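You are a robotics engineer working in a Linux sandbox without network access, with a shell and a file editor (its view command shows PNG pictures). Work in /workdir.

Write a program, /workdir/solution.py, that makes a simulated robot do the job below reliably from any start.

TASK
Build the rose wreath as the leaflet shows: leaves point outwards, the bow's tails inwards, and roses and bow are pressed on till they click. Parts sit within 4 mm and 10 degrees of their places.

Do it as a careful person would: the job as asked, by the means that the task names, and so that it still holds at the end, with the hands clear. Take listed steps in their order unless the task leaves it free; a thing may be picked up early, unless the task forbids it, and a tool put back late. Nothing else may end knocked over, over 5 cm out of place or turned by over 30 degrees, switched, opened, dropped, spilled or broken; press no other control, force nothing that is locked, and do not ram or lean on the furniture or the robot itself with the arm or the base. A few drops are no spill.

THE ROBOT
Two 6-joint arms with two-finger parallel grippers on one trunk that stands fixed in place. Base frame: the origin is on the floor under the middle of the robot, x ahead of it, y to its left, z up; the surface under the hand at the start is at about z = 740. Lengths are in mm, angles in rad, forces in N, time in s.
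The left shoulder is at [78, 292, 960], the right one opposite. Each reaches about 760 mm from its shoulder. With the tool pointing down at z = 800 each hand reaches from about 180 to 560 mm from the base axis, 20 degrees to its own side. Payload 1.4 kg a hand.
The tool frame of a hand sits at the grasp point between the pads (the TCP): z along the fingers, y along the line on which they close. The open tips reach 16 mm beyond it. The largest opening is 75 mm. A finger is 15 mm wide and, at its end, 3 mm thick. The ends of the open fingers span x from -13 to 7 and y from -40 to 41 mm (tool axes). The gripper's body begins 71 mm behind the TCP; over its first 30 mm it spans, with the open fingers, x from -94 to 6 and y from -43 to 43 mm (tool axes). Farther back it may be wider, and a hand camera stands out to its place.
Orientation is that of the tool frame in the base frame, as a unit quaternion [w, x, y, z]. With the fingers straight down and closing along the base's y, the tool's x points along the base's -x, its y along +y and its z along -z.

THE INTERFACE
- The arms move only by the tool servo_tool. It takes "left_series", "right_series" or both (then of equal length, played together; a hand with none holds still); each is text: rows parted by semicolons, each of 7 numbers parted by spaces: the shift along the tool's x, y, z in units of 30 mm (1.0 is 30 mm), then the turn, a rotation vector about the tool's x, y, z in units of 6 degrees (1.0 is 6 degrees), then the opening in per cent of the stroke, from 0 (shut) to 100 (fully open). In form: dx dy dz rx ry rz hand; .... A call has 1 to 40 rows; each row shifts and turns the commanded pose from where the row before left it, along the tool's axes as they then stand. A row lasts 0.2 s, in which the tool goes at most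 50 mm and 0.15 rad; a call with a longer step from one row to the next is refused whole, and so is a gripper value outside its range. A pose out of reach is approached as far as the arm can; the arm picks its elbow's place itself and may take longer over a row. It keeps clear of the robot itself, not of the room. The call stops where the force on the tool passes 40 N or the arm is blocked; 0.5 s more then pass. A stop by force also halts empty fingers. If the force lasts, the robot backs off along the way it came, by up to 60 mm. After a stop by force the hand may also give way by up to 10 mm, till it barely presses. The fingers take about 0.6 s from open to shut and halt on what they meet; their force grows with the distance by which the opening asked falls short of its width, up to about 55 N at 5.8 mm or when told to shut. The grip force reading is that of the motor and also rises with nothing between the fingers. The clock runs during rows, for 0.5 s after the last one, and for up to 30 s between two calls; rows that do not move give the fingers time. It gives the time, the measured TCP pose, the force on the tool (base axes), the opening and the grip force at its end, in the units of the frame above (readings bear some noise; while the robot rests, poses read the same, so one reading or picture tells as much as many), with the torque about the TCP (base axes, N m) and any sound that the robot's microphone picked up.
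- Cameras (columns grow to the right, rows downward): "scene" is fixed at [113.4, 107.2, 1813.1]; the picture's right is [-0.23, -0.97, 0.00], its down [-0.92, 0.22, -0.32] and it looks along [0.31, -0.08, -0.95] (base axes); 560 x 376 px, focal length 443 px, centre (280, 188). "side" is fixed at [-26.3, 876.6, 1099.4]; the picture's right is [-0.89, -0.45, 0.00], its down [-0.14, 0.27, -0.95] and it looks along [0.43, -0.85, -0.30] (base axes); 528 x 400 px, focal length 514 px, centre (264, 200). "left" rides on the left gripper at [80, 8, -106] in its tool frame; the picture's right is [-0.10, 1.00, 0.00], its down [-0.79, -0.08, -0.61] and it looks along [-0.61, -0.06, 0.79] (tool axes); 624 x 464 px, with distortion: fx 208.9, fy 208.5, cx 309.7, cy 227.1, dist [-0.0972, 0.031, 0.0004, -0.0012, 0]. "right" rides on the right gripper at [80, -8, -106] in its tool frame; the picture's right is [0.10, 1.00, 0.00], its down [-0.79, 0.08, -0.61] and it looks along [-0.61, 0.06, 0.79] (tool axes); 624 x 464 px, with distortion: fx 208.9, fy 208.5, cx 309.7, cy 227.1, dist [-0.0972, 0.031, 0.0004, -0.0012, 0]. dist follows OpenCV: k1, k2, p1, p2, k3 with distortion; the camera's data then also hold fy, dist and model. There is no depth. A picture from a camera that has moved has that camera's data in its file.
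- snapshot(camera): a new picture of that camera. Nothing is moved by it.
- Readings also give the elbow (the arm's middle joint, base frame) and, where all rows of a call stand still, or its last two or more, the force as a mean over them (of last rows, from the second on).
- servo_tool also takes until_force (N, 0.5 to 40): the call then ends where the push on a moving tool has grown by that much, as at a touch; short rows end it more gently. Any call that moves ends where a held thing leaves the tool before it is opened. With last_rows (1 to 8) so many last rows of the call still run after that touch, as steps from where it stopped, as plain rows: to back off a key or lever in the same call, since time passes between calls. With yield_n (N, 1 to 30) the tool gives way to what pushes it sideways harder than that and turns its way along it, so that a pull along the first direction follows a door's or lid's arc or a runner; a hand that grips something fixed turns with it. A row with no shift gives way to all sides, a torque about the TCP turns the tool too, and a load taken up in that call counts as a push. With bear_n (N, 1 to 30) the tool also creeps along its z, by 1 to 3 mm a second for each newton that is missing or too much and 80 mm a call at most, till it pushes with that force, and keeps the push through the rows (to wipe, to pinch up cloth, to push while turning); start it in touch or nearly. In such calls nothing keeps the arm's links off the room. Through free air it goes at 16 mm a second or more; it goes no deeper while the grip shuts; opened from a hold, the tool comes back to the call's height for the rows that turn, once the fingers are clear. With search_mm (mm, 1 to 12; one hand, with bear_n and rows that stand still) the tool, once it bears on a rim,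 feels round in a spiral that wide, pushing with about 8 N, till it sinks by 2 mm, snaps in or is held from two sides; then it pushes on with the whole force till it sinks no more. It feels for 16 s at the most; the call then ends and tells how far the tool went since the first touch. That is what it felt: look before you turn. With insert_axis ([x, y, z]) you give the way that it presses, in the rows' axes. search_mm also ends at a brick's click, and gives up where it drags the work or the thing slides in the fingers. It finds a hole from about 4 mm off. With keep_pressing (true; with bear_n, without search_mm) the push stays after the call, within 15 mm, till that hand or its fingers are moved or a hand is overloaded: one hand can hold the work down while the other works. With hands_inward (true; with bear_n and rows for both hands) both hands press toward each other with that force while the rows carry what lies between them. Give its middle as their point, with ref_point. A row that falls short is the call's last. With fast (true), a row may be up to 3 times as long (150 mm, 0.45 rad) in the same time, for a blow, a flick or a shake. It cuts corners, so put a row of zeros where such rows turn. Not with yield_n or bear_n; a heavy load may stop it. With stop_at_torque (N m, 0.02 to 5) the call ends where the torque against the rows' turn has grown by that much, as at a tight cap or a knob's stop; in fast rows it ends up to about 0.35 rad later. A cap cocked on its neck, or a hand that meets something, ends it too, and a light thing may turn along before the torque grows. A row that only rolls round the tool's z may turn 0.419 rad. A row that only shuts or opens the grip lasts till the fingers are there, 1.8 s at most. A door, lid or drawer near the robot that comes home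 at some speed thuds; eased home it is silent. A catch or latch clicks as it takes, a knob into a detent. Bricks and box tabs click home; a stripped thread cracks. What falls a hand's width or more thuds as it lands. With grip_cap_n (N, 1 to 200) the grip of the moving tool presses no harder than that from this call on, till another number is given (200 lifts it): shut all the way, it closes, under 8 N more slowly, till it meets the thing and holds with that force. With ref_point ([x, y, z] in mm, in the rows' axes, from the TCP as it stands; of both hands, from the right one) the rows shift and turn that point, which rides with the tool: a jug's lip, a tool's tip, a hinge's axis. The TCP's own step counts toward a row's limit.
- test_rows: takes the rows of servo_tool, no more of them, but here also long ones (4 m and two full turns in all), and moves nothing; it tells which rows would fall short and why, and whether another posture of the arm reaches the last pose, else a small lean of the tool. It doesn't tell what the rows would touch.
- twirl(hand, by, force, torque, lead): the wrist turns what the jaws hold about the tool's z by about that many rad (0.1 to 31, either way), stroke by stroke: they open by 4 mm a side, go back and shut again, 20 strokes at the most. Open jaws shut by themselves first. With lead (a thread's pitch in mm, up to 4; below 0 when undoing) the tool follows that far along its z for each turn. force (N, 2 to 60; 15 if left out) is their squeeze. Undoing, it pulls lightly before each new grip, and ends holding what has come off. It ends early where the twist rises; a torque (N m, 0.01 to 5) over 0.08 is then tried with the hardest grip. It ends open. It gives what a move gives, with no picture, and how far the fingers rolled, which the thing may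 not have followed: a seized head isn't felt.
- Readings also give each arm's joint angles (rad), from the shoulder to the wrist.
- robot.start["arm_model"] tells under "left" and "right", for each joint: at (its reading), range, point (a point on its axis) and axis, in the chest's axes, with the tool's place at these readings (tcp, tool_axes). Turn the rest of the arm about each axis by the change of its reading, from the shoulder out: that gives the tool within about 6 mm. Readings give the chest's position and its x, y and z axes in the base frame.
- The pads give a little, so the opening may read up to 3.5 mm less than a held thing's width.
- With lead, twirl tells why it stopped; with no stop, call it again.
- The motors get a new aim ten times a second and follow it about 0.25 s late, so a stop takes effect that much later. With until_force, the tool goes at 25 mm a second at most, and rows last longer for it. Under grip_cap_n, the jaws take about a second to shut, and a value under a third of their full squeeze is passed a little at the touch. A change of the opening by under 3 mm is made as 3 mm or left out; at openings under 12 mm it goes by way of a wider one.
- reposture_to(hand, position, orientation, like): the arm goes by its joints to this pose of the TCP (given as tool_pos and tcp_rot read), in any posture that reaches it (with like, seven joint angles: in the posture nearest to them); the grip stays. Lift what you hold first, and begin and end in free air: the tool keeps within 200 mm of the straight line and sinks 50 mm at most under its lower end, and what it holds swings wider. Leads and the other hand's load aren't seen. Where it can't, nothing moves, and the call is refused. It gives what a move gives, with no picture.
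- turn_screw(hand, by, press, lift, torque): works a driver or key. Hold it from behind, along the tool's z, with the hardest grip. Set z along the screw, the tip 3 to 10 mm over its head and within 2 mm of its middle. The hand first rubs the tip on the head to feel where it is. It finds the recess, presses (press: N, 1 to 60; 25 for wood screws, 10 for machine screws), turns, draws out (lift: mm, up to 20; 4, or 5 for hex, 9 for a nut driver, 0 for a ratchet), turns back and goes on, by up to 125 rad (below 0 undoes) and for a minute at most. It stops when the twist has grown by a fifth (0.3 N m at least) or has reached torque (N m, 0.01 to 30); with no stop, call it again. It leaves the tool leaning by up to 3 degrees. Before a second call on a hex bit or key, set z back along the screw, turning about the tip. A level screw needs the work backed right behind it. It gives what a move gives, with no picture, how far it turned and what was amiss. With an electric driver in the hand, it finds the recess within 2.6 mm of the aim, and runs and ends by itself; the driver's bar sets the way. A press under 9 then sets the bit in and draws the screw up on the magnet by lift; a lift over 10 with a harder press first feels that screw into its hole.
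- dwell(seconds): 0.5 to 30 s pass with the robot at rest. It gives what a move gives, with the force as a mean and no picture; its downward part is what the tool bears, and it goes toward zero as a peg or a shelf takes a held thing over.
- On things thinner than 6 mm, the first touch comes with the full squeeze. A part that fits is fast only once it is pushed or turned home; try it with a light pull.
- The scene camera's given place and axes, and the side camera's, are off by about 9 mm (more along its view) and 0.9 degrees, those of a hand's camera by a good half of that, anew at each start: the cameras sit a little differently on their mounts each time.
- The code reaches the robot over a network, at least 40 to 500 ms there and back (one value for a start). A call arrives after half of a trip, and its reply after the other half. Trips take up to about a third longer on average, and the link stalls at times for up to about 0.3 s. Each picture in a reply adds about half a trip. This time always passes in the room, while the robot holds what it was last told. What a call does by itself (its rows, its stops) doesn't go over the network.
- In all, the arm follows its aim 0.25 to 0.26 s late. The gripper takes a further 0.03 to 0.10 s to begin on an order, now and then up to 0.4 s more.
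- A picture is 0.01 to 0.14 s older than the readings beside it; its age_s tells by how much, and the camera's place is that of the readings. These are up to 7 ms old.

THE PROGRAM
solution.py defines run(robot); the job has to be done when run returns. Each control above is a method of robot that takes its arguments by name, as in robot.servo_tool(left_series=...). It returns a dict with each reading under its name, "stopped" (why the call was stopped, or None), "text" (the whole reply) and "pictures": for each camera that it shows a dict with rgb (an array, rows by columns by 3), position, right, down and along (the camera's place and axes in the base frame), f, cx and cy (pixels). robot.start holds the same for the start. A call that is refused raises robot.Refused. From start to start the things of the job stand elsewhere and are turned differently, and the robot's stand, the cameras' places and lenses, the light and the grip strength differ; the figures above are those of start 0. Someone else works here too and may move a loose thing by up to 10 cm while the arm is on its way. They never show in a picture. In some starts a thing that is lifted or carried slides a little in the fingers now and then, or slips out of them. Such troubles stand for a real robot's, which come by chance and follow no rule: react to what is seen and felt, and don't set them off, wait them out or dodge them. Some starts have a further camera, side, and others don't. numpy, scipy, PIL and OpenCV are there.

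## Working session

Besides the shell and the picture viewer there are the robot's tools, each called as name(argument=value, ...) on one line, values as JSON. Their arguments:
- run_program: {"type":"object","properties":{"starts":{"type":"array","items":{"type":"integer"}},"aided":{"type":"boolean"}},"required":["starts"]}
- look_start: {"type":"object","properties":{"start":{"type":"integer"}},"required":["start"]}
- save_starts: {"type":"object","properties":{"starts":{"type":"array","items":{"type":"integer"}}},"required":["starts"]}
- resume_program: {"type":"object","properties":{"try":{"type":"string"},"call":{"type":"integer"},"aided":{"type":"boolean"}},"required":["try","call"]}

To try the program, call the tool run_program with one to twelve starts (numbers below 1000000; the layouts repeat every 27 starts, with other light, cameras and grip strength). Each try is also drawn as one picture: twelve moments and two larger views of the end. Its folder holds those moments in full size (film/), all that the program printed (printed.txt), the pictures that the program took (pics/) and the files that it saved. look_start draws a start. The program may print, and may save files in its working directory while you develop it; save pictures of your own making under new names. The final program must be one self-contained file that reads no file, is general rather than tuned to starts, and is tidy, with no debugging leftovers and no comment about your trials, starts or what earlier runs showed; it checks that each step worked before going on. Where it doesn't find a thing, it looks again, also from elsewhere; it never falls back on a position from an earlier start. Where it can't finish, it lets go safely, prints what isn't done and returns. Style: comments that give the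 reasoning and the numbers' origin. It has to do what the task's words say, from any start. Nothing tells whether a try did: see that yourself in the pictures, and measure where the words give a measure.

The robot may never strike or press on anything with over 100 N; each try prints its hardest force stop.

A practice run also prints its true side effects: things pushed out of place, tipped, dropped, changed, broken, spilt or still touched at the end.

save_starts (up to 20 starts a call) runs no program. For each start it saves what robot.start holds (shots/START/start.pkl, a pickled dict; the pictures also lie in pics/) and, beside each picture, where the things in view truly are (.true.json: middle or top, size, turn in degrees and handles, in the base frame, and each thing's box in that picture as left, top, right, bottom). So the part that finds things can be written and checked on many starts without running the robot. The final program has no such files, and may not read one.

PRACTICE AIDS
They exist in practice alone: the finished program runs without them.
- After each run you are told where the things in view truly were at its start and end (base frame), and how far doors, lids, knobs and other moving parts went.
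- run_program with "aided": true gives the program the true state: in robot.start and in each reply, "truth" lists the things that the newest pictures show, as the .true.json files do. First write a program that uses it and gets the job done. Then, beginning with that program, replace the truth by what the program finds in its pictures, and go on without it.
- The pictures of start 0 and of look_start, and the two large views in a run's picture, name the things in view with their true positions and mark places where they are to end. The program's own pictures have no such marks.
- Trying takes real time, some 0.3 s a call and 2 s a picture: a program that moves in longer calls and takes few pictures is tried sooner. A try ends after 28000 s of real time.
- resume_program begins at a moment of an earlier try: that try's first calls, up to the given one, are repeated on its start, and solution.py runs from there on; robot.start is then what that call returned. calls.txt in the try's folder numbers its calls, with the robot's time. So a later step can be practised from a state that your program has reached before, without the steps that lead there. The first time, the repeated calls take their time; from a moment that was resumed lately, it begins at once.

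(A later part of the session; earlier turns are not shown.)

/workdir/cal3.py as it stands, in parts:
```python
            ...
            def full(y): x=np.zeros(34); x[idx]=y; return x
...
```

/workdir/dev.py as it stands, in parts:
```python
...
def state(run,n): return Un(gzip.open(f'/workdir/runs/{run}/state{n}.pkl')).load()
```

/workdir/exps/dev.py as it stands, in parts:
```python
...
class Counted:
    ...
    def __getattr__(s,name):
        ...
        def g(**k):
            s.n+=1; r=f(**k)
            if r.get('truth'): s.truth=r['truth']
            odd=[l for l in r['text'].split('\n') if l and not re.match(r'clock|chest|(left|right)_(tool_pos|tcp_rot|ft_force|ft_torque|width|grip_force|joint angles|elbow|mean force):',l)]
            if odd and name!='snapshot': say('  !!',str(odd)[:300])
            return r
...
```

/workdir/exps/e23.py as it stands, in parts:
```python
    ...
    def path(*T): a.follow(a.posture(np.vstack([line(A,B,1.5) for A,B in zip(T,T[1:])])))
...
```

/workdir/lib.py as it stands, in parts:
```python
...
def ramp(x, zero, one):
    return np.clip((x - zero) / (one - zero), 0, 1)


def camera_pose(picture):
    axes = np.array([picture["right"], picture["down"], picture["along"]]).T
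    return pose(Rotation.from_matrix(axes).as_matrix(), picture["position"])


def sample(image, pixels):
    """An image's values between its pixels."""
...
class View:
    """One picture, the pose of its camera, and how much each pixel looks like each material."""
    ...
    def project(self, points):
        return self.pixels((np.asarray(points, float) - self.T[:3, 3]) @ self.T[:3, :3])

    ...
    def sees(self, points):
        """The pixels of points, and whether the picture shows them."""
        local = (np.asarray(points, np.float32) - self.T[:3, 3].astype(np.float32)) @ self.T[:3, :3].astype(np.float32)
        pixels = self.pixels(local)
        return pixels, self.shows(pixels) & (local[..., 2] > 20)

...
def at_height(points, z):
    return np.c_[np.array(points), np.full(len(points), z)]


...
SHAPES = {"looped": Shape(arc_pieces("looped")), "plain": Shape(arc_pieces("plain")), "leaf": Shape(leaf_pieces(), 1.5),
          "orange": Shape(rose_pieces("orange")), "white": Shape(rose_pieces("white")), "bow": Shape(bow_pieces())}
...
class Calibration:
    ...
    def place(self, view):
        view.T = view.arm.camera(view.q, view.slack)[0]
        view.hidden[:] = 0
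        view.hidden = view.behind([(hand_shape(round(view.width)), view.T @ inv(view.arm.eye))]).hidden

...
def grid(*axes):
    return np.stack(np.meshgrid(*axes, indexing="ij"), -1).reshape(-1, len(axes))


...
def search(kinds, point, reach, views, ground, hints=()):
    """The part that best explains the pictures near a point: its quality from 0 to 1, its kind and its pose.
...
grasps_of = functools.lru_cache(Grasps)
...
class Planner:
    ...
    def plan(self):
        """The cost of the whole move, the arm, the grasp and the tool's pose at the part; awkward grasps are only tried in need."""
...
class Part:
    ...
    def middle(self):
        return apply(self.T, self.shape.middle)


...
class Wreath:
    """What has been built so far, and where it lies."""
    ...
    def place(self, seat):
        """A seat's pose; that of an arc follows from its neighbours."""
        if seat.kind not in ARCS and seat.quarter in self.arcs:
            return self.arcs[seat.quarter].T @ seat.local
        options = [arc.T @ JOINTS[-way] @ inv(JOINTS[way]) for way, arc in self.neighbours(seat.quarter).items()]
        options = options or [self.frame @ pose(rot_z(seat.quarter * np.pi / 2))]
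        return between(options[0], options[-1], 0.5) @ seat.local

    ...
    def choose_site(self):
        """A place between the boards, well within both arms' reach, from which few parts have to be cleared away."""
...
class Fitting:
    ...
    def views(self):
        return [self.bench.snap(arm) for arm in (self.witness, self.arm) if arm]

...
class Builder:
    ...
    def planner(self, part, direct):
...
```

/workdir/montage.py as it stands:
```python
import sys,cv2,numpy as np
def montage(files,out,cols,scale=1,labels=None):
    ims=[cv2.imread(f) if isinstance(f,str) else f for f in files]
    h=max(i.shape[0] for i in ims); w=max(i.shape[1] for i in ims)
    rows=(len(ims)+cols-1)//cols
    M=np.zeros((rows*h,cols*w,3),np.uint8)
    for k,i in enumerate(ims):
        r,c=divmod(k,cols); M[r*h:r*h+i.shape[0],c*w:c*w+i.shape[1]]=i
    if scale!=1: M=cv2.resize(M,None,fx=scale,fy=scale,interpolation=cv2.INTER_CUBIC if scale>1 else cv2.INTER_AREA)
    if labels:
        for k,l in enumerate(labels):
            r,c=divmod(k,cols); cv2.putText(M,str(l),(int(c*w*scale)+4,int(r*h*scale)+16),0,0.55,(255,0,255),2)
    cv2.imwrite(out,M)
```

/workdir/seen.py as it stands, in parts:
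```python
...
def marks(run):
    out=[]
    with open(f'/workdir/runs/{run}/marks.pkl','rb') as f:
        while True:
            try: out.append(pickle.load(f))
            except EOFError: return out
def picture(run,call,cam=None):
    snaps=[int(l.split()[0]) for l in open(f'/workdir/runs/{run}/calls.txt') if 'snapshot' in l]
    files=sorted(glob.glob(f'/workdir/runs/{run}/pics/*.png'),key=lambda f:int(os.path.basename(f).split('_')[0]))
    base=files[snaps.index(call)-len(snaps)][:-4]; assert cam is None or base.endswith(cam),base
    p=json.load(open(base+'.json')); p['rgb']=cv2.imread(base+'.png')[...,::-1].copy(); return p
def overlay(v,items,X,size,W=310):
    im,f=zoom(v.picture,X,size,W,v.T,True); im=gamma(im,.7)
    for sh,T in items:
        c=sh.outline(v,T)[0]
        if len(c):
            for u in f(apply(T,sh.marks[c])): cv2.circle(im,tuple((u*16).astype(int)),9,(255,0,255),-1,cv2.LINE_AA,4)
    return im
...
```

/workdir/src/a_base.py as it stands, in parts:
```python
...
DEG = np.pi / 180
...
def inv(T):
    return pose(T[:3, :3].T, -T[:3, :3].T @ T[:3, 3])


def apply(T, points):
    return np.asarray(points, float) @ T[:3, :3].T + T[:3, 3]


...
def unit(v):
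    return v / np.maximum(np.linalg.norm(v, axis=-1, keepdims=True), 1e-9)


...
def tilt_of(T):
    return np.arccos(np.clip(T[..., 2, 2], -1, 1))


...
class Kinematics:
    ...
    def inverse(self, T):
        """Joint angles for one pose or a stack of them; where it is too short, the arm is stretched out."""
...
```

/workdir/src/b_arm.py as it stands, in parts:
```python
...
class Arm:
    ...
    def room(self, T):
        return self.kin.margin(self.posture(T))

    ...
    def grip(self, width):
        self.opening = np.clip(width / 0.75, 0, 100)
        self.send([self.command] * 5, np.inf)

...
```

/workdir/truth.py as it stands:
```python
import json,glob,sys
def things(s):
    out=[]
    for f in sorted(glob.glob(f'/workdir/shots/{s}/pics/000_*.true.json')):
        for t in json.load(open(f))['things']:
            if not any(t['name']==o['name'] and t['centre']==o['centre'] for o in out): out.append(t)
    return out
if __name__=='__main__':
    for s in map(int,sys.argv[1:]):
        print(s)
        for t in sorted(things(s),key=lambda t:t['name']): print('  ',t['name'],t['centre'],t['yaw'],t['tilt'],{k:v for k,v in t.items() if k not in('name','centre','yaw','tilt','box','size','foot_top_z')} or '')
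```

View /workdir/tmp/seen.png

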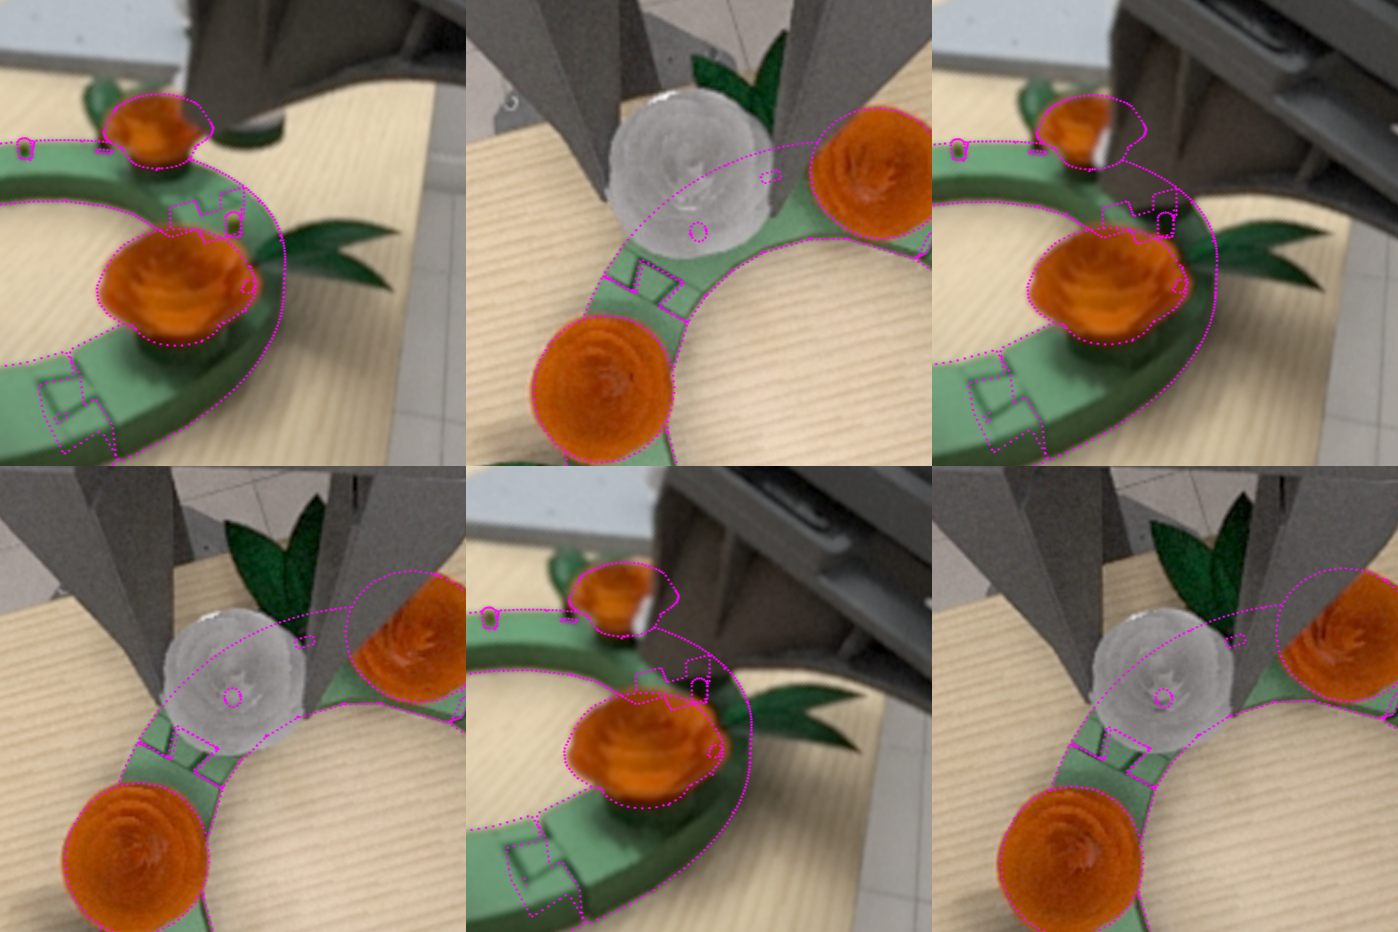

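run_program(starts=[2,4,6,7,8,10], aided=true)

```text
start 2: the program ran to its end; ended at 339 s after 148 calls; force stops 0; side effects: none; picture: runs/049_start2/film.png
truly, at the start (base frame, mm): looped wreath arc middle [635.0, 62.0, 751.0], turned -83.0 degrees; plain wreath arc middle [619.0, 278.0, 761.0], turned 165.0 degrees; plain wreath arc middle [511.0, 369.0, 765.0], turned -107.0 degrees; plain wreath arc middle [446.0, 389.0, 765.0], turned -107.0 degrees; leaf sprig middle [531.0, -84.0, 750.0], turned -19.0 degrees; leaf sprig middle [527.0, -210.0, 759.0], turned 0.0 degrees; leaf sprig middle [627.0, -289.0, 749.0], turned 174.0 degrees; leaf sprig middle [419.0, 24.0, 742.0], turned 21.0 degrees; leaf sprig middle [370.0, -422.0, 742.0], turned -47.0 degrees; wreath rose middle [345.0, 38.0, 756.0], turned 169.0 degrees; wreath rose middle [487.0, -389.0, 756.0], turned -154.0 degrees; wreath rose middle [417.0, -232.0, 770.0], turned 45.0 degrees; wreath rose middle [438.0, -57.0, 756.0], turned 116.0 degrees; wreath rose middle [594.0, -141.0, 770.0], turned -160.0 degrees; wreath rose middle [587.0, -360.0, 756.0], turned 18.0 degrees; satin bow middle [325.0, 399.0, 756.0], turned -9.0 degrees
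truly, at the end (base frame, mm): looped wreath arc middle [635.0, 62.0, 751.0], turned -83.0 degrees; plain wreath arc middle [619.0, 278.0, 761.0], turned 165.0 degrees; plain wreath arc middle [511.0, 369.0, 765.0], turned -107.0 degrees; plain wreath arc middle [446.0, 389.0, 765.0], turned -107.0 degrees; leaf sprig middle [531.0, -84.0, 750.0], turned -19.0 degrees; leaf sprig middle [527.0, -210.0, 759.0], turned 0.0 degrees; leaf sprig middle [627.0, -289.0, 749.0], turned 174.0 degrees; leaf sprig middle [419.0, 24.0, 742.0], turned 21.0 degrees; leaf sprig middle [370.0, -422.0, 742.0], turned -47.0 degrees; wreath rose middle [345.0, 38.0, 756.0], turned 169.0 degrees; wreath rose middle [487.0, -389.0, 756.0], turned -154.0 degrees; wreath rose middle [417.0, -232.0, 770.0], turned 45.0 degrees; wreath rose middle [438.0, -57.0, 756.0], turned 116.0 degrees; wreath rose middle [594.0, -141.0, 770.0], turned -160.0 degrees; wreath rose middle [587.0, -360.0, 756.0], turned 18.0 degrees; satin bow middle [325.0, 399.0, 756.0], turned -9.0 degrees

start 4: the program ran to its end; ended at 196 s after 63 calls; force stops 0; side effects: none; picture: runs/049_start4/film.png
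truly, at the start (base frame, mm): looped wreath arc middle [667.0, 16.0, 751.0], turned -39.0 degrees; plain wreath arc middle [656.0, 368.0, 763.0], turned -77.0 degrees; plain wreath arc middle [559.0, 295.0, 765.0], turned -82.0 degrees; plain wreath arc middle [492.0, 286.0, 765.0], turned -82.0 degrees; leaf sprig middle [488.0, 47.0, 742.0], turned -40.0 degrees; leaf sprig middle [577.0, -310.0, 759.0], turned 0.0 degrees; leaf sprig middle [738.0, -128.0, 742.0], turned -42.0 degrees; leaf sprig middle [520.0, -491.0, 742.0], turned 99.0 degrees; leaf sprig middle [601.0, -123.0, 742.0], turned 117.0 degrees; wreath rose middle [723.0, -438.0, 756.0], turned -149.0 degrees; wreath rose middle [379.0, -382.0, 756.0], turned 110.0 degrees; wreath rose middle [502.0, -310.0, 770.0], turned -90.0 degrees; wreath rose middle [497.0, -221.0, 770.0], turned -116.0 degrees; wreath rose middle [486.0, -111.0, 756.0], turned -132.0 degrees; wreath rose middle [359.0, -187.0, 756.0], turned 6.0 degrees; satin bow middle [529.0, 152.0, 759.0], turned -61.0 degrees
truly, at the end (base frame, mm): looped wreath arc middle [667.0, 16.0, 751.0], turned -39.0 degrees; plain wreath arc middle [656.0, 368.0, 763.0], turned -77.0 degrees; plain wreath arc middle [559.0, 295.0, 765.0], turned -82.0 degrees; plain wreath arc middle [492.0, 286.0, 765.0], turned -82.0 degrees; leaf sprig middle [488.0, 47.0, 742.0], turned -40.0 degrees; leaf sprig middle [577.0, -310.0, 759.0], turned 0.0 degrees; leaf sprig middle [738.0, -128.0, 742.0], turned -42.0 degrees; leaf sprig middle [520.0, -491.0, 742.0], turned 99.0 degrees; leaf sprig middle [601.0, -123.0, 742.0], turned 117.0 degrees; wreath rose middle [723.0, -438.0, 756.0], turned -149.0 degrees; wreath rose middle [379.0,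 -382.0, 756.0], turned 110.0 degrees; wreath rose middle [502.0, -310.0, 770.0], turned -90.0 degrees; wreath rose middle [497.0, -221.0, 770.0], turned -116.0 degrees; wreath rose middle [486.0, -111.0, 756.0], turned -132.0 degrees; wreath rose middle [359.0, -187.0, 756.0], turned 6.0 degrees; satin bow middle [529.0, 152.0, 759.0], turned -61.0 degrees

start 6: the program ran to its end; ended at 166 s after 61 calls; force stops 0; side effects: none; picture: runs/049_start6/film.png
truly, at the start (base frame, mm): looped wreath arc middle [634.0, 131.0, 751.0], turned -122.0 degrees; plain wreath arc middle [374.0, 241.0, 751.0], turned -6.0 degrees; plain wreath arc middle [512.0, 431.0, 765.0], turned -106.0 degrees; plain wreath arc middle [446.0, 450.0, 765.0], turned -106.0 degrees; leaf sprig middle [492.0, -19.0, 742.0], turned 13.0 degrees; leaf sprig middle [527.0, -160.0, 759.0], turned 0.0 degrees; leaf sprig middle [347.0, -5.0, 742.0], turned 40.0 degrees; leaf sprig middle [672.0, -19.0, 742.0], turned 39.0 degrees; leaf sprig middle [408.0, -364.0, 742.0], turned -106.0 degrees; wreath rose middle [329.0, 111.0, 756.0], turned -63.0 degrees; wreath rose middle [455.0, -230.0, 770.0], turned -26.0 degrees; wreath rose middle [452.0, -160.0, 770.0], turned -90.0 degrees; wreath rose middle [317.0, -149.0, 756.0], turned -137.0 degrees; wreath rose middle [521.0, -243.0, 770.0], turned 177.0 degrees; wreath rose middle [482.0, 44.0, 756.0], turned 27.0 degrees; satin bow middle [345.0, 529.0, 756.0], turned 70.0 degrees
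truly, at the end (base frame, mm): looped wreath arc middle [634.0, 131.0, 751.0], turned -122.0 degrees; plain wreath arc middle [374.0, 241.0, 751.0], turned -6.0 degrees; plain wreath arc middle [512.0, 431.0, 765.0], turned -106.0 degrees; plain wreath arc middle [446.0, 450.0, 765.0], turned -106.0 degrees; leaf sprig middle [492.0, -19.0, 742.0], turned 13.0 degrees; leaf sprig middle [527.0, -160.0, 759.0], turned 0.0 degrees; leaf sprig middle [347.0, -5.0, 742.0], turned 40.0 degrees; leaf sprig middle [672.0, -19.0, 742.0], turned 39.0 degrees; wreath rose middle [329.0, 111.0, 756.0], turned -63.0 degrees; wreath rose middle [455.0, -230.0, 770.0], turned -26.0 degrees; wreath rose middle [452.0, -160.0, 770.0], turned -90.0 degrees; wreath rose middle [317.0, -149.0, 756.0], turned -137.0 degrees; wreath rose middle [521.0, -243.0, 770.0], turned 177.0 degrees; wreath rose middle [482.0, 44.0, 756.0], turned 27.0 degrees; satin bow middle [345.0, 529.0, 756.0], turned 70.0 degrees; wreath leaflet middle [847.0, 161.0, 873.0], turned -93.0 degrees

start 7: the program ran to its end; ended at 146 s after 59 calls; force stops 0; side effects: none; picture: runs/049_start7/film.png
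truly, at the start (base frame, mm): looped wreath arc middle [593.0, 39.0, 751.0], turned -86.0 degrees; plain wreath arc middle [649.0, 253.0, 762.0], turned 59.0 degrees; plain wreath arc middle [536.0, 359.0, 765.0], turned -91.0 degrees; plain wreath arc middle [468.0, 360.0, 765.0], turned -91.0 degrees; leaf sprig middle [366.0, -46.0, 742.0], turned 6.0 degrees; leaf sprig middle [529.0, -219.0, 759.0], turned 2.0 degrees; leaf sprig middle [311.0, -328.0, 742.0], turned -80.0 degrees; leaf sprig middle [631.0, -110.0, 742.0], turned -38.0 degrees; leaf sprig middle [626.0, -188.0, 742.0], turned -63.0 degrees; wreath rose middle [496.0, 2.0, 756.0], turned -16.0 degrees; wreath rose middle [591.0, -346.0, 760.0], turned -8.0 degrees; wreath rose middle [454.0, -221.0, 770.0], turned -88.0 degrees; wreath rose middle [320.0, -188.0, 756.0], turned -122.0 degrees; wreath rose middle [435.0, -390.0, 756.0], turned -103.0 degrees; wreath rose middle [418.0, 45.0, 756.0], turned -109.0 degrees; satin bow middle [323.0, 120.0, 754.0], turned 1.0 degrees
truly, at the end (base frame, mm): looped wreath arc middle [593.0, 39.0, 751.0], turned -86.0 degrees; plain wreath arc middle [649.0, 253.0, 762.0], turned 59.0 degrees; plain wreath arc middle [536.0, 359.0, 765.0], turned -91.0 degrees; plain wreath arc middle [468.0, 360.0, 765.0], turned -91.0 degrees; leaf sprig middle [366.0, -46.0, 742.0], turned 6.0 degrees; leaf sprig middle [529.0, -219.0, 759.0], turned 2.0 degrees; leaf sprig middle [311.0, -328.0, 742.0], turned -80.0 degrees; leaf sprig middle [631.0, -110.0, 742.0], turned -38.0 degrees; leaf sprig middle [626.0, -188.0, 742.0], turned -63.0 degrees; wreath rose middle [496.0, 2.0, 756.0], turned -16.0 degrees; wreath rose middle [591.0, -346.0, 760.0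], turned -8.0 degrees; wreath rose middle [454.0, -221.0, 770.0], turned -88.0 degrees; wreath rose middle [320.0, -188.0, 756.0], turned -122.0 degrees; wreath rose middle [435.0, -390.0, 756.0], turned -103.0 degrees; wreath rose middle [418.0, 45.0, 756.0], turned -109.0 degrees; satin bow middle [323.0, 120.0, 754.0], turned 1.0 degrees

start 8: the program ran to its end; ended at 434 s after 181 calls; force stops 0; side effects: none; picture: runs/049_start8/film.png
truly, at the start (base frame, mm): looped wreath arc middle [470.0, -4.0, 751.0], turned 177.0 degrees; plain wreath arc middle [541.0, 208.0, 760.0], turned 134.0 degrees; plain wreath arc middle [414.0, 211.0, 765.0], turned -86.0 degrees; plain wreath arc middle [326.0, 222.0, 765.0], turned 93.0 degrees; leaf sprig middle [262.0, 2.0, 742.0], turned -77.0 degrees; leaf sprig middle [445.0, -306.0, 759.0], turned -2.0 degrees; leaf sprig middle [227.0, -278.0, 742.0], turned 87.0 degrees; leaf sprig middle [468.0, -549.0, 742.0], turned -49.0 degrees; leaf sprig middle [281.0, -480.0, 742.0], turned -71.0 degrees; wreath rose middle [277.0, -164.0, 756.0], turned -37.0 degrees; wreath rose middle [398.0, -114.0, 756.0], turned 100.0 degrees; wreath rose middle [374.0, -270.0, 770.0], turned -29.0 degrees; wreath rose middle [319.0, -93.0, 756.0], turned -11.0 degrees; wreath rose middle [546.0, -209.0, 760.0], turned -91.0 degrees; wreath rose middle [597.0, -396.0, 756.0], turned 62.0 degrees; satin bow middle [228.0, 189.0, 755.0], turned -20.0 degrees
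truly, at the end (base frame, mm): looped wreath arc middle [470.0, -4.0, 751.0], turned 177.0 degrees; plain wreath arc middle [541.0, 208.0, 760.0], turned 134.0 degrees; plain wreath arc middle [414.0, 211.0, 765.0], turned -86.0 degrees; plain wreath arc middle [326.0, 222.0, 765.0], turned 93.0 degrees; leaf sprig middle [262.0, 2.0, 742.0], turned -77.0 degrees; leaf sprig middle [445.0, -306.0, 759.0], turned -2.0 degrees; leaf sprig middle [227.0, -278.0, 742.0], turned 87.0 degrees; leaf sprig middle [468.0, -549.0, 742.0], turned -49.0 degrees; leaf sprig middle [281.0, -480.0, 742.0], turned -71.0 degrees; wreath rose middle [277.0, -164.0, 756.0], turned -37.0 degrees; wreath rose middle [398.0, -114.0, 756.0], turned 100.0 degrees; wreath rose middle [374.0, -270.0, 770.0], turned -29.0 degrees; wreath rose middle [319.0, -93.0, 756.0], turned -11.0 degrees; wreath rose middle [546.0, -209.0, 760.0], turned -91.0 degrees; wreath rose middle [597.0, -396.0, 756.0], turned 62.0 degrees; satin bow middle [228.0, 189.0, 755.0], turned -20.0 degrees

start 10: the program ran to its end; ended at 543 s after 225 calls; force stops 0; side effects: none; picture: runs/049_start10/film.png
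truly, at the start (base frame, mm): looped wreath arc middle [533.0, 77.0, 751.0], turned -139.0 degrees; plain wreath arc middle [465.0, 343.0, 765.0], turned -87.0 degrees; plain wreath arc middle [397.0, 339.0, 765.0], turned -87.0 degrees; plain wreath arc middle [329.0, 336.0, 765.0], turned -87.0 degrees; leaf sprig middle [354.0, -381.0, 742.0], turned 138.0 degrees; leaf sprig middle [427.0, -210.0, 759.0], turned 0.0 degrees; leaf sprig middle [218.0, -169.0, 750.0], turned -8.0 degrees; leaf sprig middle [578.0, -121.0, 742.0], turned -54.0 degrees; leaf sprig middle [227.0, -258.0, 750.0], turned 64.0 degrees; wreath rose middle [273.0, -25.0, 756.0], turned 63.0 degrees; wreath rose middle [204.0, -85.0, 756.0], turned -3.0 degrees; wreath rose middle [329.0, -216.0, 770.0], turned 93.0 degrees; wreath rose middle [572.0, -275.0, 756.0], turned 48.0 degrees; wreath rose middle [381.0, -71.0, 756.0], turned 129.0 degrees; wreath rose middle [483.0, -63.0, 756.0], turned 46.0 degrees; satin bow middle [535.0, 220.0, 754.0], turned 140.0 degrees
truly, at the end (base frame, mm): looped wreath arc middle [533.0, 77.0, 751.0], turned -139.0 degrees; plain wreath arc middle [465.0, 343.0, 765.0], turned -87.0 degrees; plain wreath arc middle [397.0, 339.0, 765.0], turned -87.0 degrees; plain wreath arc middle [329.0, 336.0, 765.0], turned -87.0 degrees; leaf sprig middle [354.0, -381.0, 742.0], turned 138.0 degrees; leaf sprig middle [427.0, -210.0, 759.0], turned 0.0 degrees; leaf sprig middle [218.0, -169.0, 750.0], turned -8.0 degrees; leaf sprig middle [578.0, -121.0, 742.0], turned -54.0 degrees; leaf sprig middle [227.0, -258.0, 750.0], turned 64.0 degrees; wreath rose middle [273.0, -25.0, 756.0], turned 63.0 degrees; wreath rose middle [204.0, -85.0, 756.0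], turned -3.0 degrees; wreath rose middle [329.0, -216.0, 770.0], turned 93.0 degrees; wreath rose middle [572.0, -275.0, 756.0], turned 48.0 degrees; wreath rose middle [381.0, -71.0, 756.0], turned 129.0 degrees; wreath rose middle [483.0, -63.0, 756.0], turned 46.0 degrees; satin bow middle [535.0, 220.0, 754.0], turned 140.0 degrees
```

```bash
cd /workdir && export OMP_NUM_THREADS=1 && cat > check.py <<'E'
# check.py RUN... : found parts vs truth, and the planner's first cost for each loose part
from seen import *
import truth,time,re
def last_state(run):
    return state(run,max(int(re.findall(r'\d+',os.path.basename(f))[0]) for f in glob.glob(f'/workdir/runs/{run}/state*.pkl')))
def first_state(run):
    return state(run,min(int(re.findall(r'\d+',os.path.basename(f))[0]) for f in glob.glob(f'/workdir/runs/{run}/state*.pkl')))
if __name__=='__main__':
  for run in sys.argv[1:]:
    b=first_state(run); s=int(run.split('start')[1])%27; tr=[t for t in truth.things(s) if re.search('arc|leaf s|rose|bow',t['name'])]
    b.wreath=Wreath(b.bench); b.wreath.choose_site(); out=[]
    for t in tr:
        p=min(b.bench.parts,key=lambda p:np.linalg.norm(p.middle[:2]-t['centre'][:2]))
        if np.linalg.norm(p.middle[:2]-t['centre'][:2])>25: out.append('MISSED %s %s T%d'%(t['name'],t['centre'],t['tilt']))
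        elif abs(tilt_of(p.T)/DEG-t['tilt'])>12: out.append('TILT %s %s %d/%d'%(p.kind,t['centre'],tilt_of(p.T)/DEG,t['tilt']))
    for p in b.bench.parts:
        cost,arm,g,T=b.planner(p,True)[1].plan()
        if cost>5.5: out.append('%s(%d,%d)T%d=%.1f'%(p.kind,*p.middle[:2],tilt_of(p.T)/DEG,cost)+('' if arm is None else ' g%d/%.1f r%.2f'%(grasps_of(p.kind).grip[g],grasps_of(p.kind).costs[g],arm.room(T))))
    print(run,b.wreath.site[:2,3].round(),'; '.join(out),flush=True)
E
time (python3 check.py 049_start{2,4,6} > tmp/c1.txt & python3 check.py 049_start{7,8,10} > tmp/c2.txt; wait); cat tmp/c1.txt tmp/c2.txt; grep -h '!!' runs/049*/log.txt | cut -c1-200 | head -5
```

```text
049_start2 [504. 106.] MISSED leaf sprig [531.0, -84.0, 750.0] T62; leaf(533,-205)T2=6.0 g0/0.1 r0.55; leaf(379,-419)T34=6.1 g0/0.2 r0.66
049_start4 [516.  53.] plain(654,365)T29=inf; orange(716,-443)T177=8.6 g1/1.1 r0.20; leaf(570,-313)T2=10.8 g0/0.1 r0.45; leaf(511,-493)T31=10.8 g0/0.2 r0.26; leaf(484,45)T33=11.2 g0/0.2 r0.50; leaf(734,-132)T36=inf
049_start6 [504.  73.] leaf(525,-166)T2=5.6 g0/0.1 r0.53; leaf(492,-25)T34=inf; leaf(403,-369)T34=5.6 g0/0.1 r0.70; leaf(671,-28)T33=16.7 g1/4.1 r0.14
049_start7 [515.  64.] leaf(541,-220)T2=5.8 g0/0.1 r0.53; leaf(377,-49)T33=6.0 g0/0.2 r0.47; leaf(324,-331)T33=5.8 g0/0.1 r0.35; leaf(644,-111)T33=11.3 g0/2.6 r0.17; leaf(637,-190)T33=inf
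049_start8 [427. -28.] MISSED wreath rose [546.0, -209.0, 760.0] T63; plain(412,208)T0=6.9 g1/1.1 r0.21; bow(225,186)T9=8.5 g1/0.2 r0.46; white(589,-402)T173=7.2 g0/0.2 r0.44; leaf(462,-554)T33=6.2 g0/2.2 r0.03
049_start10 [393.  91.] MISSED leaf sprig [218.0, -169.0, 750.0] T62; MISSED leaf sprig [227.0, -258.0, 750.0] T62; leaf(423,-215)T3=12.0 g0/0.0 r0.57
   1   !! ["left joints allow a turn about the tool's z of: [2.094, -2.269]"]
   2   !! ["right joints allow a turn about the tool's z of: [2.269, -2.094]"]
   4   !! ["left joints allow a turn about the tool's z of: [2.269, -2.094]"]
   6   !! ["left joints allow a turn about the tool's z of: [4.014, -0.349]"]
   8   !! ["left joints allow a turn about the tool's z of: [2.443, -1.92]"]
real	0m26.102s
user	0m44.088s
sys	0m0.709s
```

```bash
cd /workdir && export OMP_NUM_THREADS=1 && sed -i "s/r'clock|chest|/r'clock|chest|.* joints allow a turn|/" exps/dev.py && cat > tmp/t.py <<'E'
from seen import *
ims=[]
for run,P in (('049_start2',[531,-86,750]),('049_start10',[216,-172,750]),('049_start10',[225,-261,750]),('049_start8',[541,-213,760])):
    P=np.array(P,float); L=[]
    for l in marks(run):
        if l['items'] and l['items'][0][1] is not None:
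            k,T=l['items'][0]
            if np.linalg.norm(apply(T,SHAPES[k].middle)-P)<35: L.append(l)
    print(run,[(l['call'],l['tag'],l['items'][0][0]) for l in L][::3])
    for l in L[-6:][:5]:
        v=View(picture(run,l['call'],l['cam']),l['T']); k,T=l['items'][0]
        im=overlay(v,[(SHAPES[k],T)],P,100,280); cv2.putText(im,'%d %s'%(l['call'],l['tag']),(4,16),0,.5,(0,255,255),1); ims.append(im)
    ims+=[np.zeros((280,280,3),np.uint8)]*(-len(ims)%5)
montage(ims,'/workdir/tmp/seen.png',5)
E
python3 -c "import sys; sys.path.insert(0,'.'); exec(open('tmp/t.py').read())" | sed -E 's/  +/ /g'; grep -E "find (white|orange|None)" runs/049_start8/log.txt | cut -c1-75 | sed -E 's/  +/ /g'| head -24
```

```text
049_start2 [(49, 'find 0.27', 'leaf'), (99, 'find 0.40', 'leaf'), (134, 'find 0.46', 'leaf')]
049_start10 [(97, 'find 0.39', 'leaf')]
049_start10 [(164, 'find 0.20', 'leaf'), (212, 'find 0.25', 'leaf')]
049_start8 [(62, 'find 0.27', 'leaf')]
 39 find orange [ 395 -120] heat 0.84 quality 0.76 [(0.76, 'o', 1), (0.
 39 find orange [ 370 -275] heat 0.83 quality 0.69 [(0.35, 'o', 68), (0
 39 find orange [ 270 -165] heat 0.82 quality 0.77 [(0.77, 'o', 1), (0.
 39 find white [315 -95] heat 0.70 quality 0.77 [(0.77, 'w', 2), (0.52,
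 39 find white [ 585 -400] heat 0.65 quality 0.67 [(0.67, 'w', 173), (0
 39 find white [390 580] heat 0.53 quality 0.00 [(0.0, 'w', 95), (0.0, 
 39 find white [385 620] heat 0.49 quality 0.07 [(0.0, 'w', 56), (0.0, 
 39 find white [815 -60] heat 0.40 quality 0.20 [(0.2, 'w', 55), (0.15,
 39 find white [855 -40] heat 0.39 quality 0.00 [(0.0, 'w', 62), (0.0, 
 49 find white [390 580] heat 0.53 quality 0.09 close [(0.09, 'w', 67), 
 59 find white [385 620] heat 0.49 quality 0.10 close [(0.06, 'w', 163),
 59 find None [815 -60] heat 0.40 quality 0.00 close [(0.06, 'w', 163), 
 59 find None [855 -40] heat 0.39 quality 0.00 close [(0.06, 'w', 163), 
 99 find white [530 600] heat 0.60 quality 0.20 [(0.04, 'w', 85), (0.2,
 99 find white [390 620] heat 0.59 quality 0.00 [(0.0, 'w', 104), (0.0,
 99 find white [505 575] heat 0.49 quality 0.26 [(0.26, 'w', 86), (0.0,
 99 find white [385 580] heat 0.49 quality 0.11 [(0.11, 'w', 177), (0.1
 107 find white [530 600] heat 0.60 quality 0.09 close [(0.02, 'w', 73), 
 115 find white [390 620] heat 0.59 quality 0.00 close [(0.0, 'w', 83), (
 115 find None [505 575] heat 0.49 quality 0.00 close [(0.0, 'w', 83), (0
 127 find white [385 580] heat 0.49 quality 0.12 close [(0.12, 'w', 168),
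 147 find white [390 620] heat 0.61 quality 0.00 [(0.0, 'w', 7), (0.0, '
 147 find white [385 585] heat 0.52 quality 0.13 [(0.13, 'w', 66), (0.0,
 147 find white [250 580] heat 0.51 quality 0.28 [(0.07, 'w', 151), (0.2
```

View /workdir/tmp/seen.png

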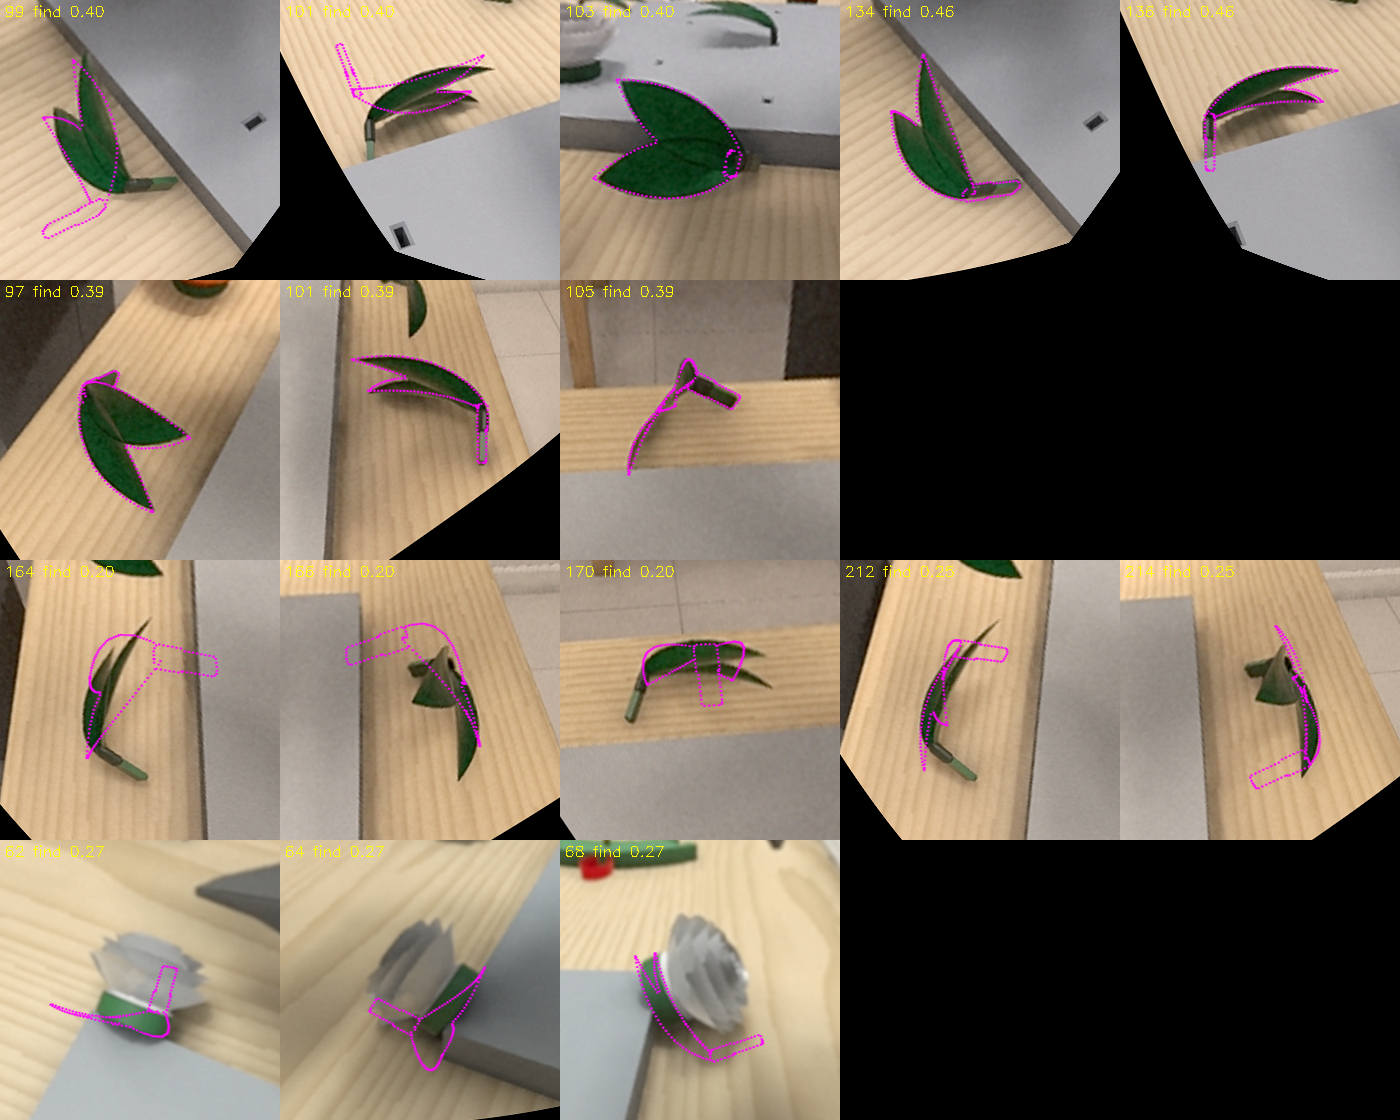

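```bash
cd /workdir && export OMP_NUM_THREADS=1 && cat > tmp/t.py <<'E'
from check import *
ims=[]
for run in ('049_start8','049_start10','049_start4','049_start6'):
    b=first_state(run); g=b.bench.ground
    snaps=[int(l.split()[0]) for l in open(f'/workdir/runs/{run}/calls.txt') if 'snapshot' in l]
    v=View(picture(run,snaps[0]),b.bench.scene_pose); im=bgr(v.rgb).copy()
    for mask,col,z in ((g.table,(0,0,255),740),((g.top>760),(255,0,0),740)):
        for c in cv2.findContours(np.uint8(mask),cv2.RETR_EXTERNAL,cv2.CHAIN_APPROX_NONE)[0]:
            P=at_height(c[:,0,::-1]*2+g.CORNER,z); cv2.polylines(im,[v.project(P).astype(np.int32)],True,col,1)
    ims.append(cv2.resize(im,None,fx=1.25,fy=1.25))
cv2.imwrite('tmp/a.png',np.vstack([np.hstack(ims[:2]),np.hstack(ims[2:])]))
for l in marks('049_start10'):
    if l['call']==97: T=l['items'][0][1]; print(T[2,:3].round(2), T[2,3])
E
python3 -c "import sys; sys.path.insert(0,'.'); exec(open('tmp/t.py').read())" | sed -E 's/  +/ /g'
```

```text
[-0.02 0.87 0.49] 748.9057308786969
```

View /workdir/tmp/a.png

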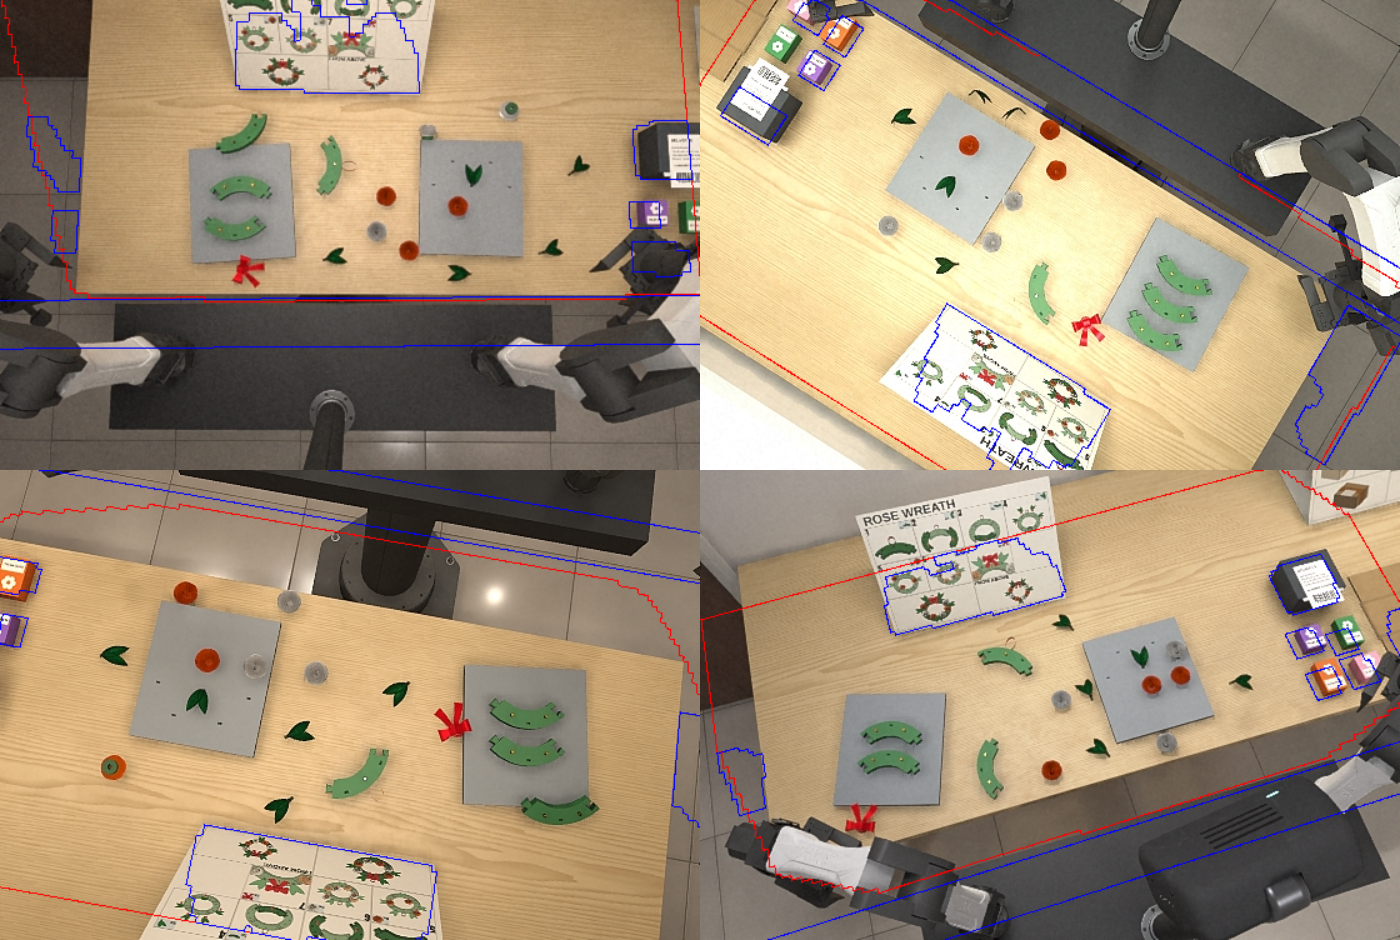

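```bash
cd /workdir && export OMP_NUM_THREADS=1 && cat >> check.py <<'E'
def cal_views(run,b,count=19):
    snaps=[int(l.split()[0]) for l in open(f'/workdir/runs/{run}/calls.txt') if 'snapshot' in l]
    files=sorted(glob.glob(f'/workdir/runs/{run}/pics/*.png'),key=lambda f:int(os.path.basename(f).split('_')[0]))[-len(snaps):]
    bench=b.bench; views=[View(picture(run,snaps[0]),bench.scene_pose,*bench.tints['scene'])]
    for c,f in list(zip(snaps,files))[1:count]:
        p=picture(run,c); arm=bench.arms['right' in f]; v=View(p,None,*bench.tints[arm.side]); v.arm,v.width=arm,75
        v.q=arm.kin.inverse(camera_pose(p)@inv(arm.mount))
        v.slack=next((s[2] for s in bench.calibration.sights if np.abs(s[1]-v.q).max()<1e-3),np.zeros(6))
        bench.calibration.place(v); views.append(v)
    return views
E
cat > tmp/t.py <<'E'
from check import *
ims=[]
for run in ('049_start8','049_start10','049_start4','049_start6','049_start2','049_start7'):
    b=first_state(run); views=cal_views(run,b)
    spots=grid(np.arange(60,960,6),np.arange(-820,820,6)).reshape(150,-1,2); P=np.dstack([spots,np.full(spots.shape[:2],740.)])
    tot=np.zeros(P.shape[:2]); w=tot+1e-3
    for v in views:
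        px,seen=v.sees(P); r,bl,l=np.moveaxis(sample(v.tint,px)/4096,-1,0)
        wt=seen*unit(v.T[:3,3]-P)[...,2]**2
        tot+=wt*ramp(np.hypot(r,bl),0.16,0.08); w+=wt
    ims.append(cv2.resize((255*tot/w).astype(np.uint8)[::-1,::-1],None,fx=1.7,fy=1.7))
    print(run,np.round([v.wood for v in views],2)[[0,1,5,9,10,14,18]].ravel())
cv2.imwrite('tmp/a.png',np.vstack([np.hstack(ims[:3]),np.hstack(ims[3:])]))
E
python3 -c "import sys; sys.path.insert(0,'.'); exec(open('tmp/t.py').read())" | sed -E 's/  +/ /g'
```

```text
049_start8 [ 0.19 -0.31 0.13 -0.29 0.13 -0.29 0.12 -0.28 0.12 -0.28 0.13 -0.29 0.12 -0.27]
049_start10 [ 0.12 -0.3 0.18 -0.32 0.19 -0.34 0.19 -0.33 0.16 -0.34 0.22 -0.35 0.2 -0.31]
049_start4 [ 0.2 -0.35 0.19 -0.38 0.19 -0.39 0.19 -0.37 0.2 -0.37 0.2 -0.37 0.2 -0.35]
049_start6 [ 0.15 -0.27 0.12 -0.27 0.12 -0.28 0.12 -0.26 0.17 -0.29 0.17 -0.29 0.17 -0.29]
049_start2 [ 0.21 -0.26 0.17 -0.25 0.17 -0.26 0.17 -0.23 0.19 -0.25 0.19 -0.26 0.19 -0.24]
049_start7 [ 0.14 -0.28 0.14 -0.29 0.14 -0.29 0.14 -0.27 0.15 -0.3 0.15 -0.3 0.15 -0.29]
```

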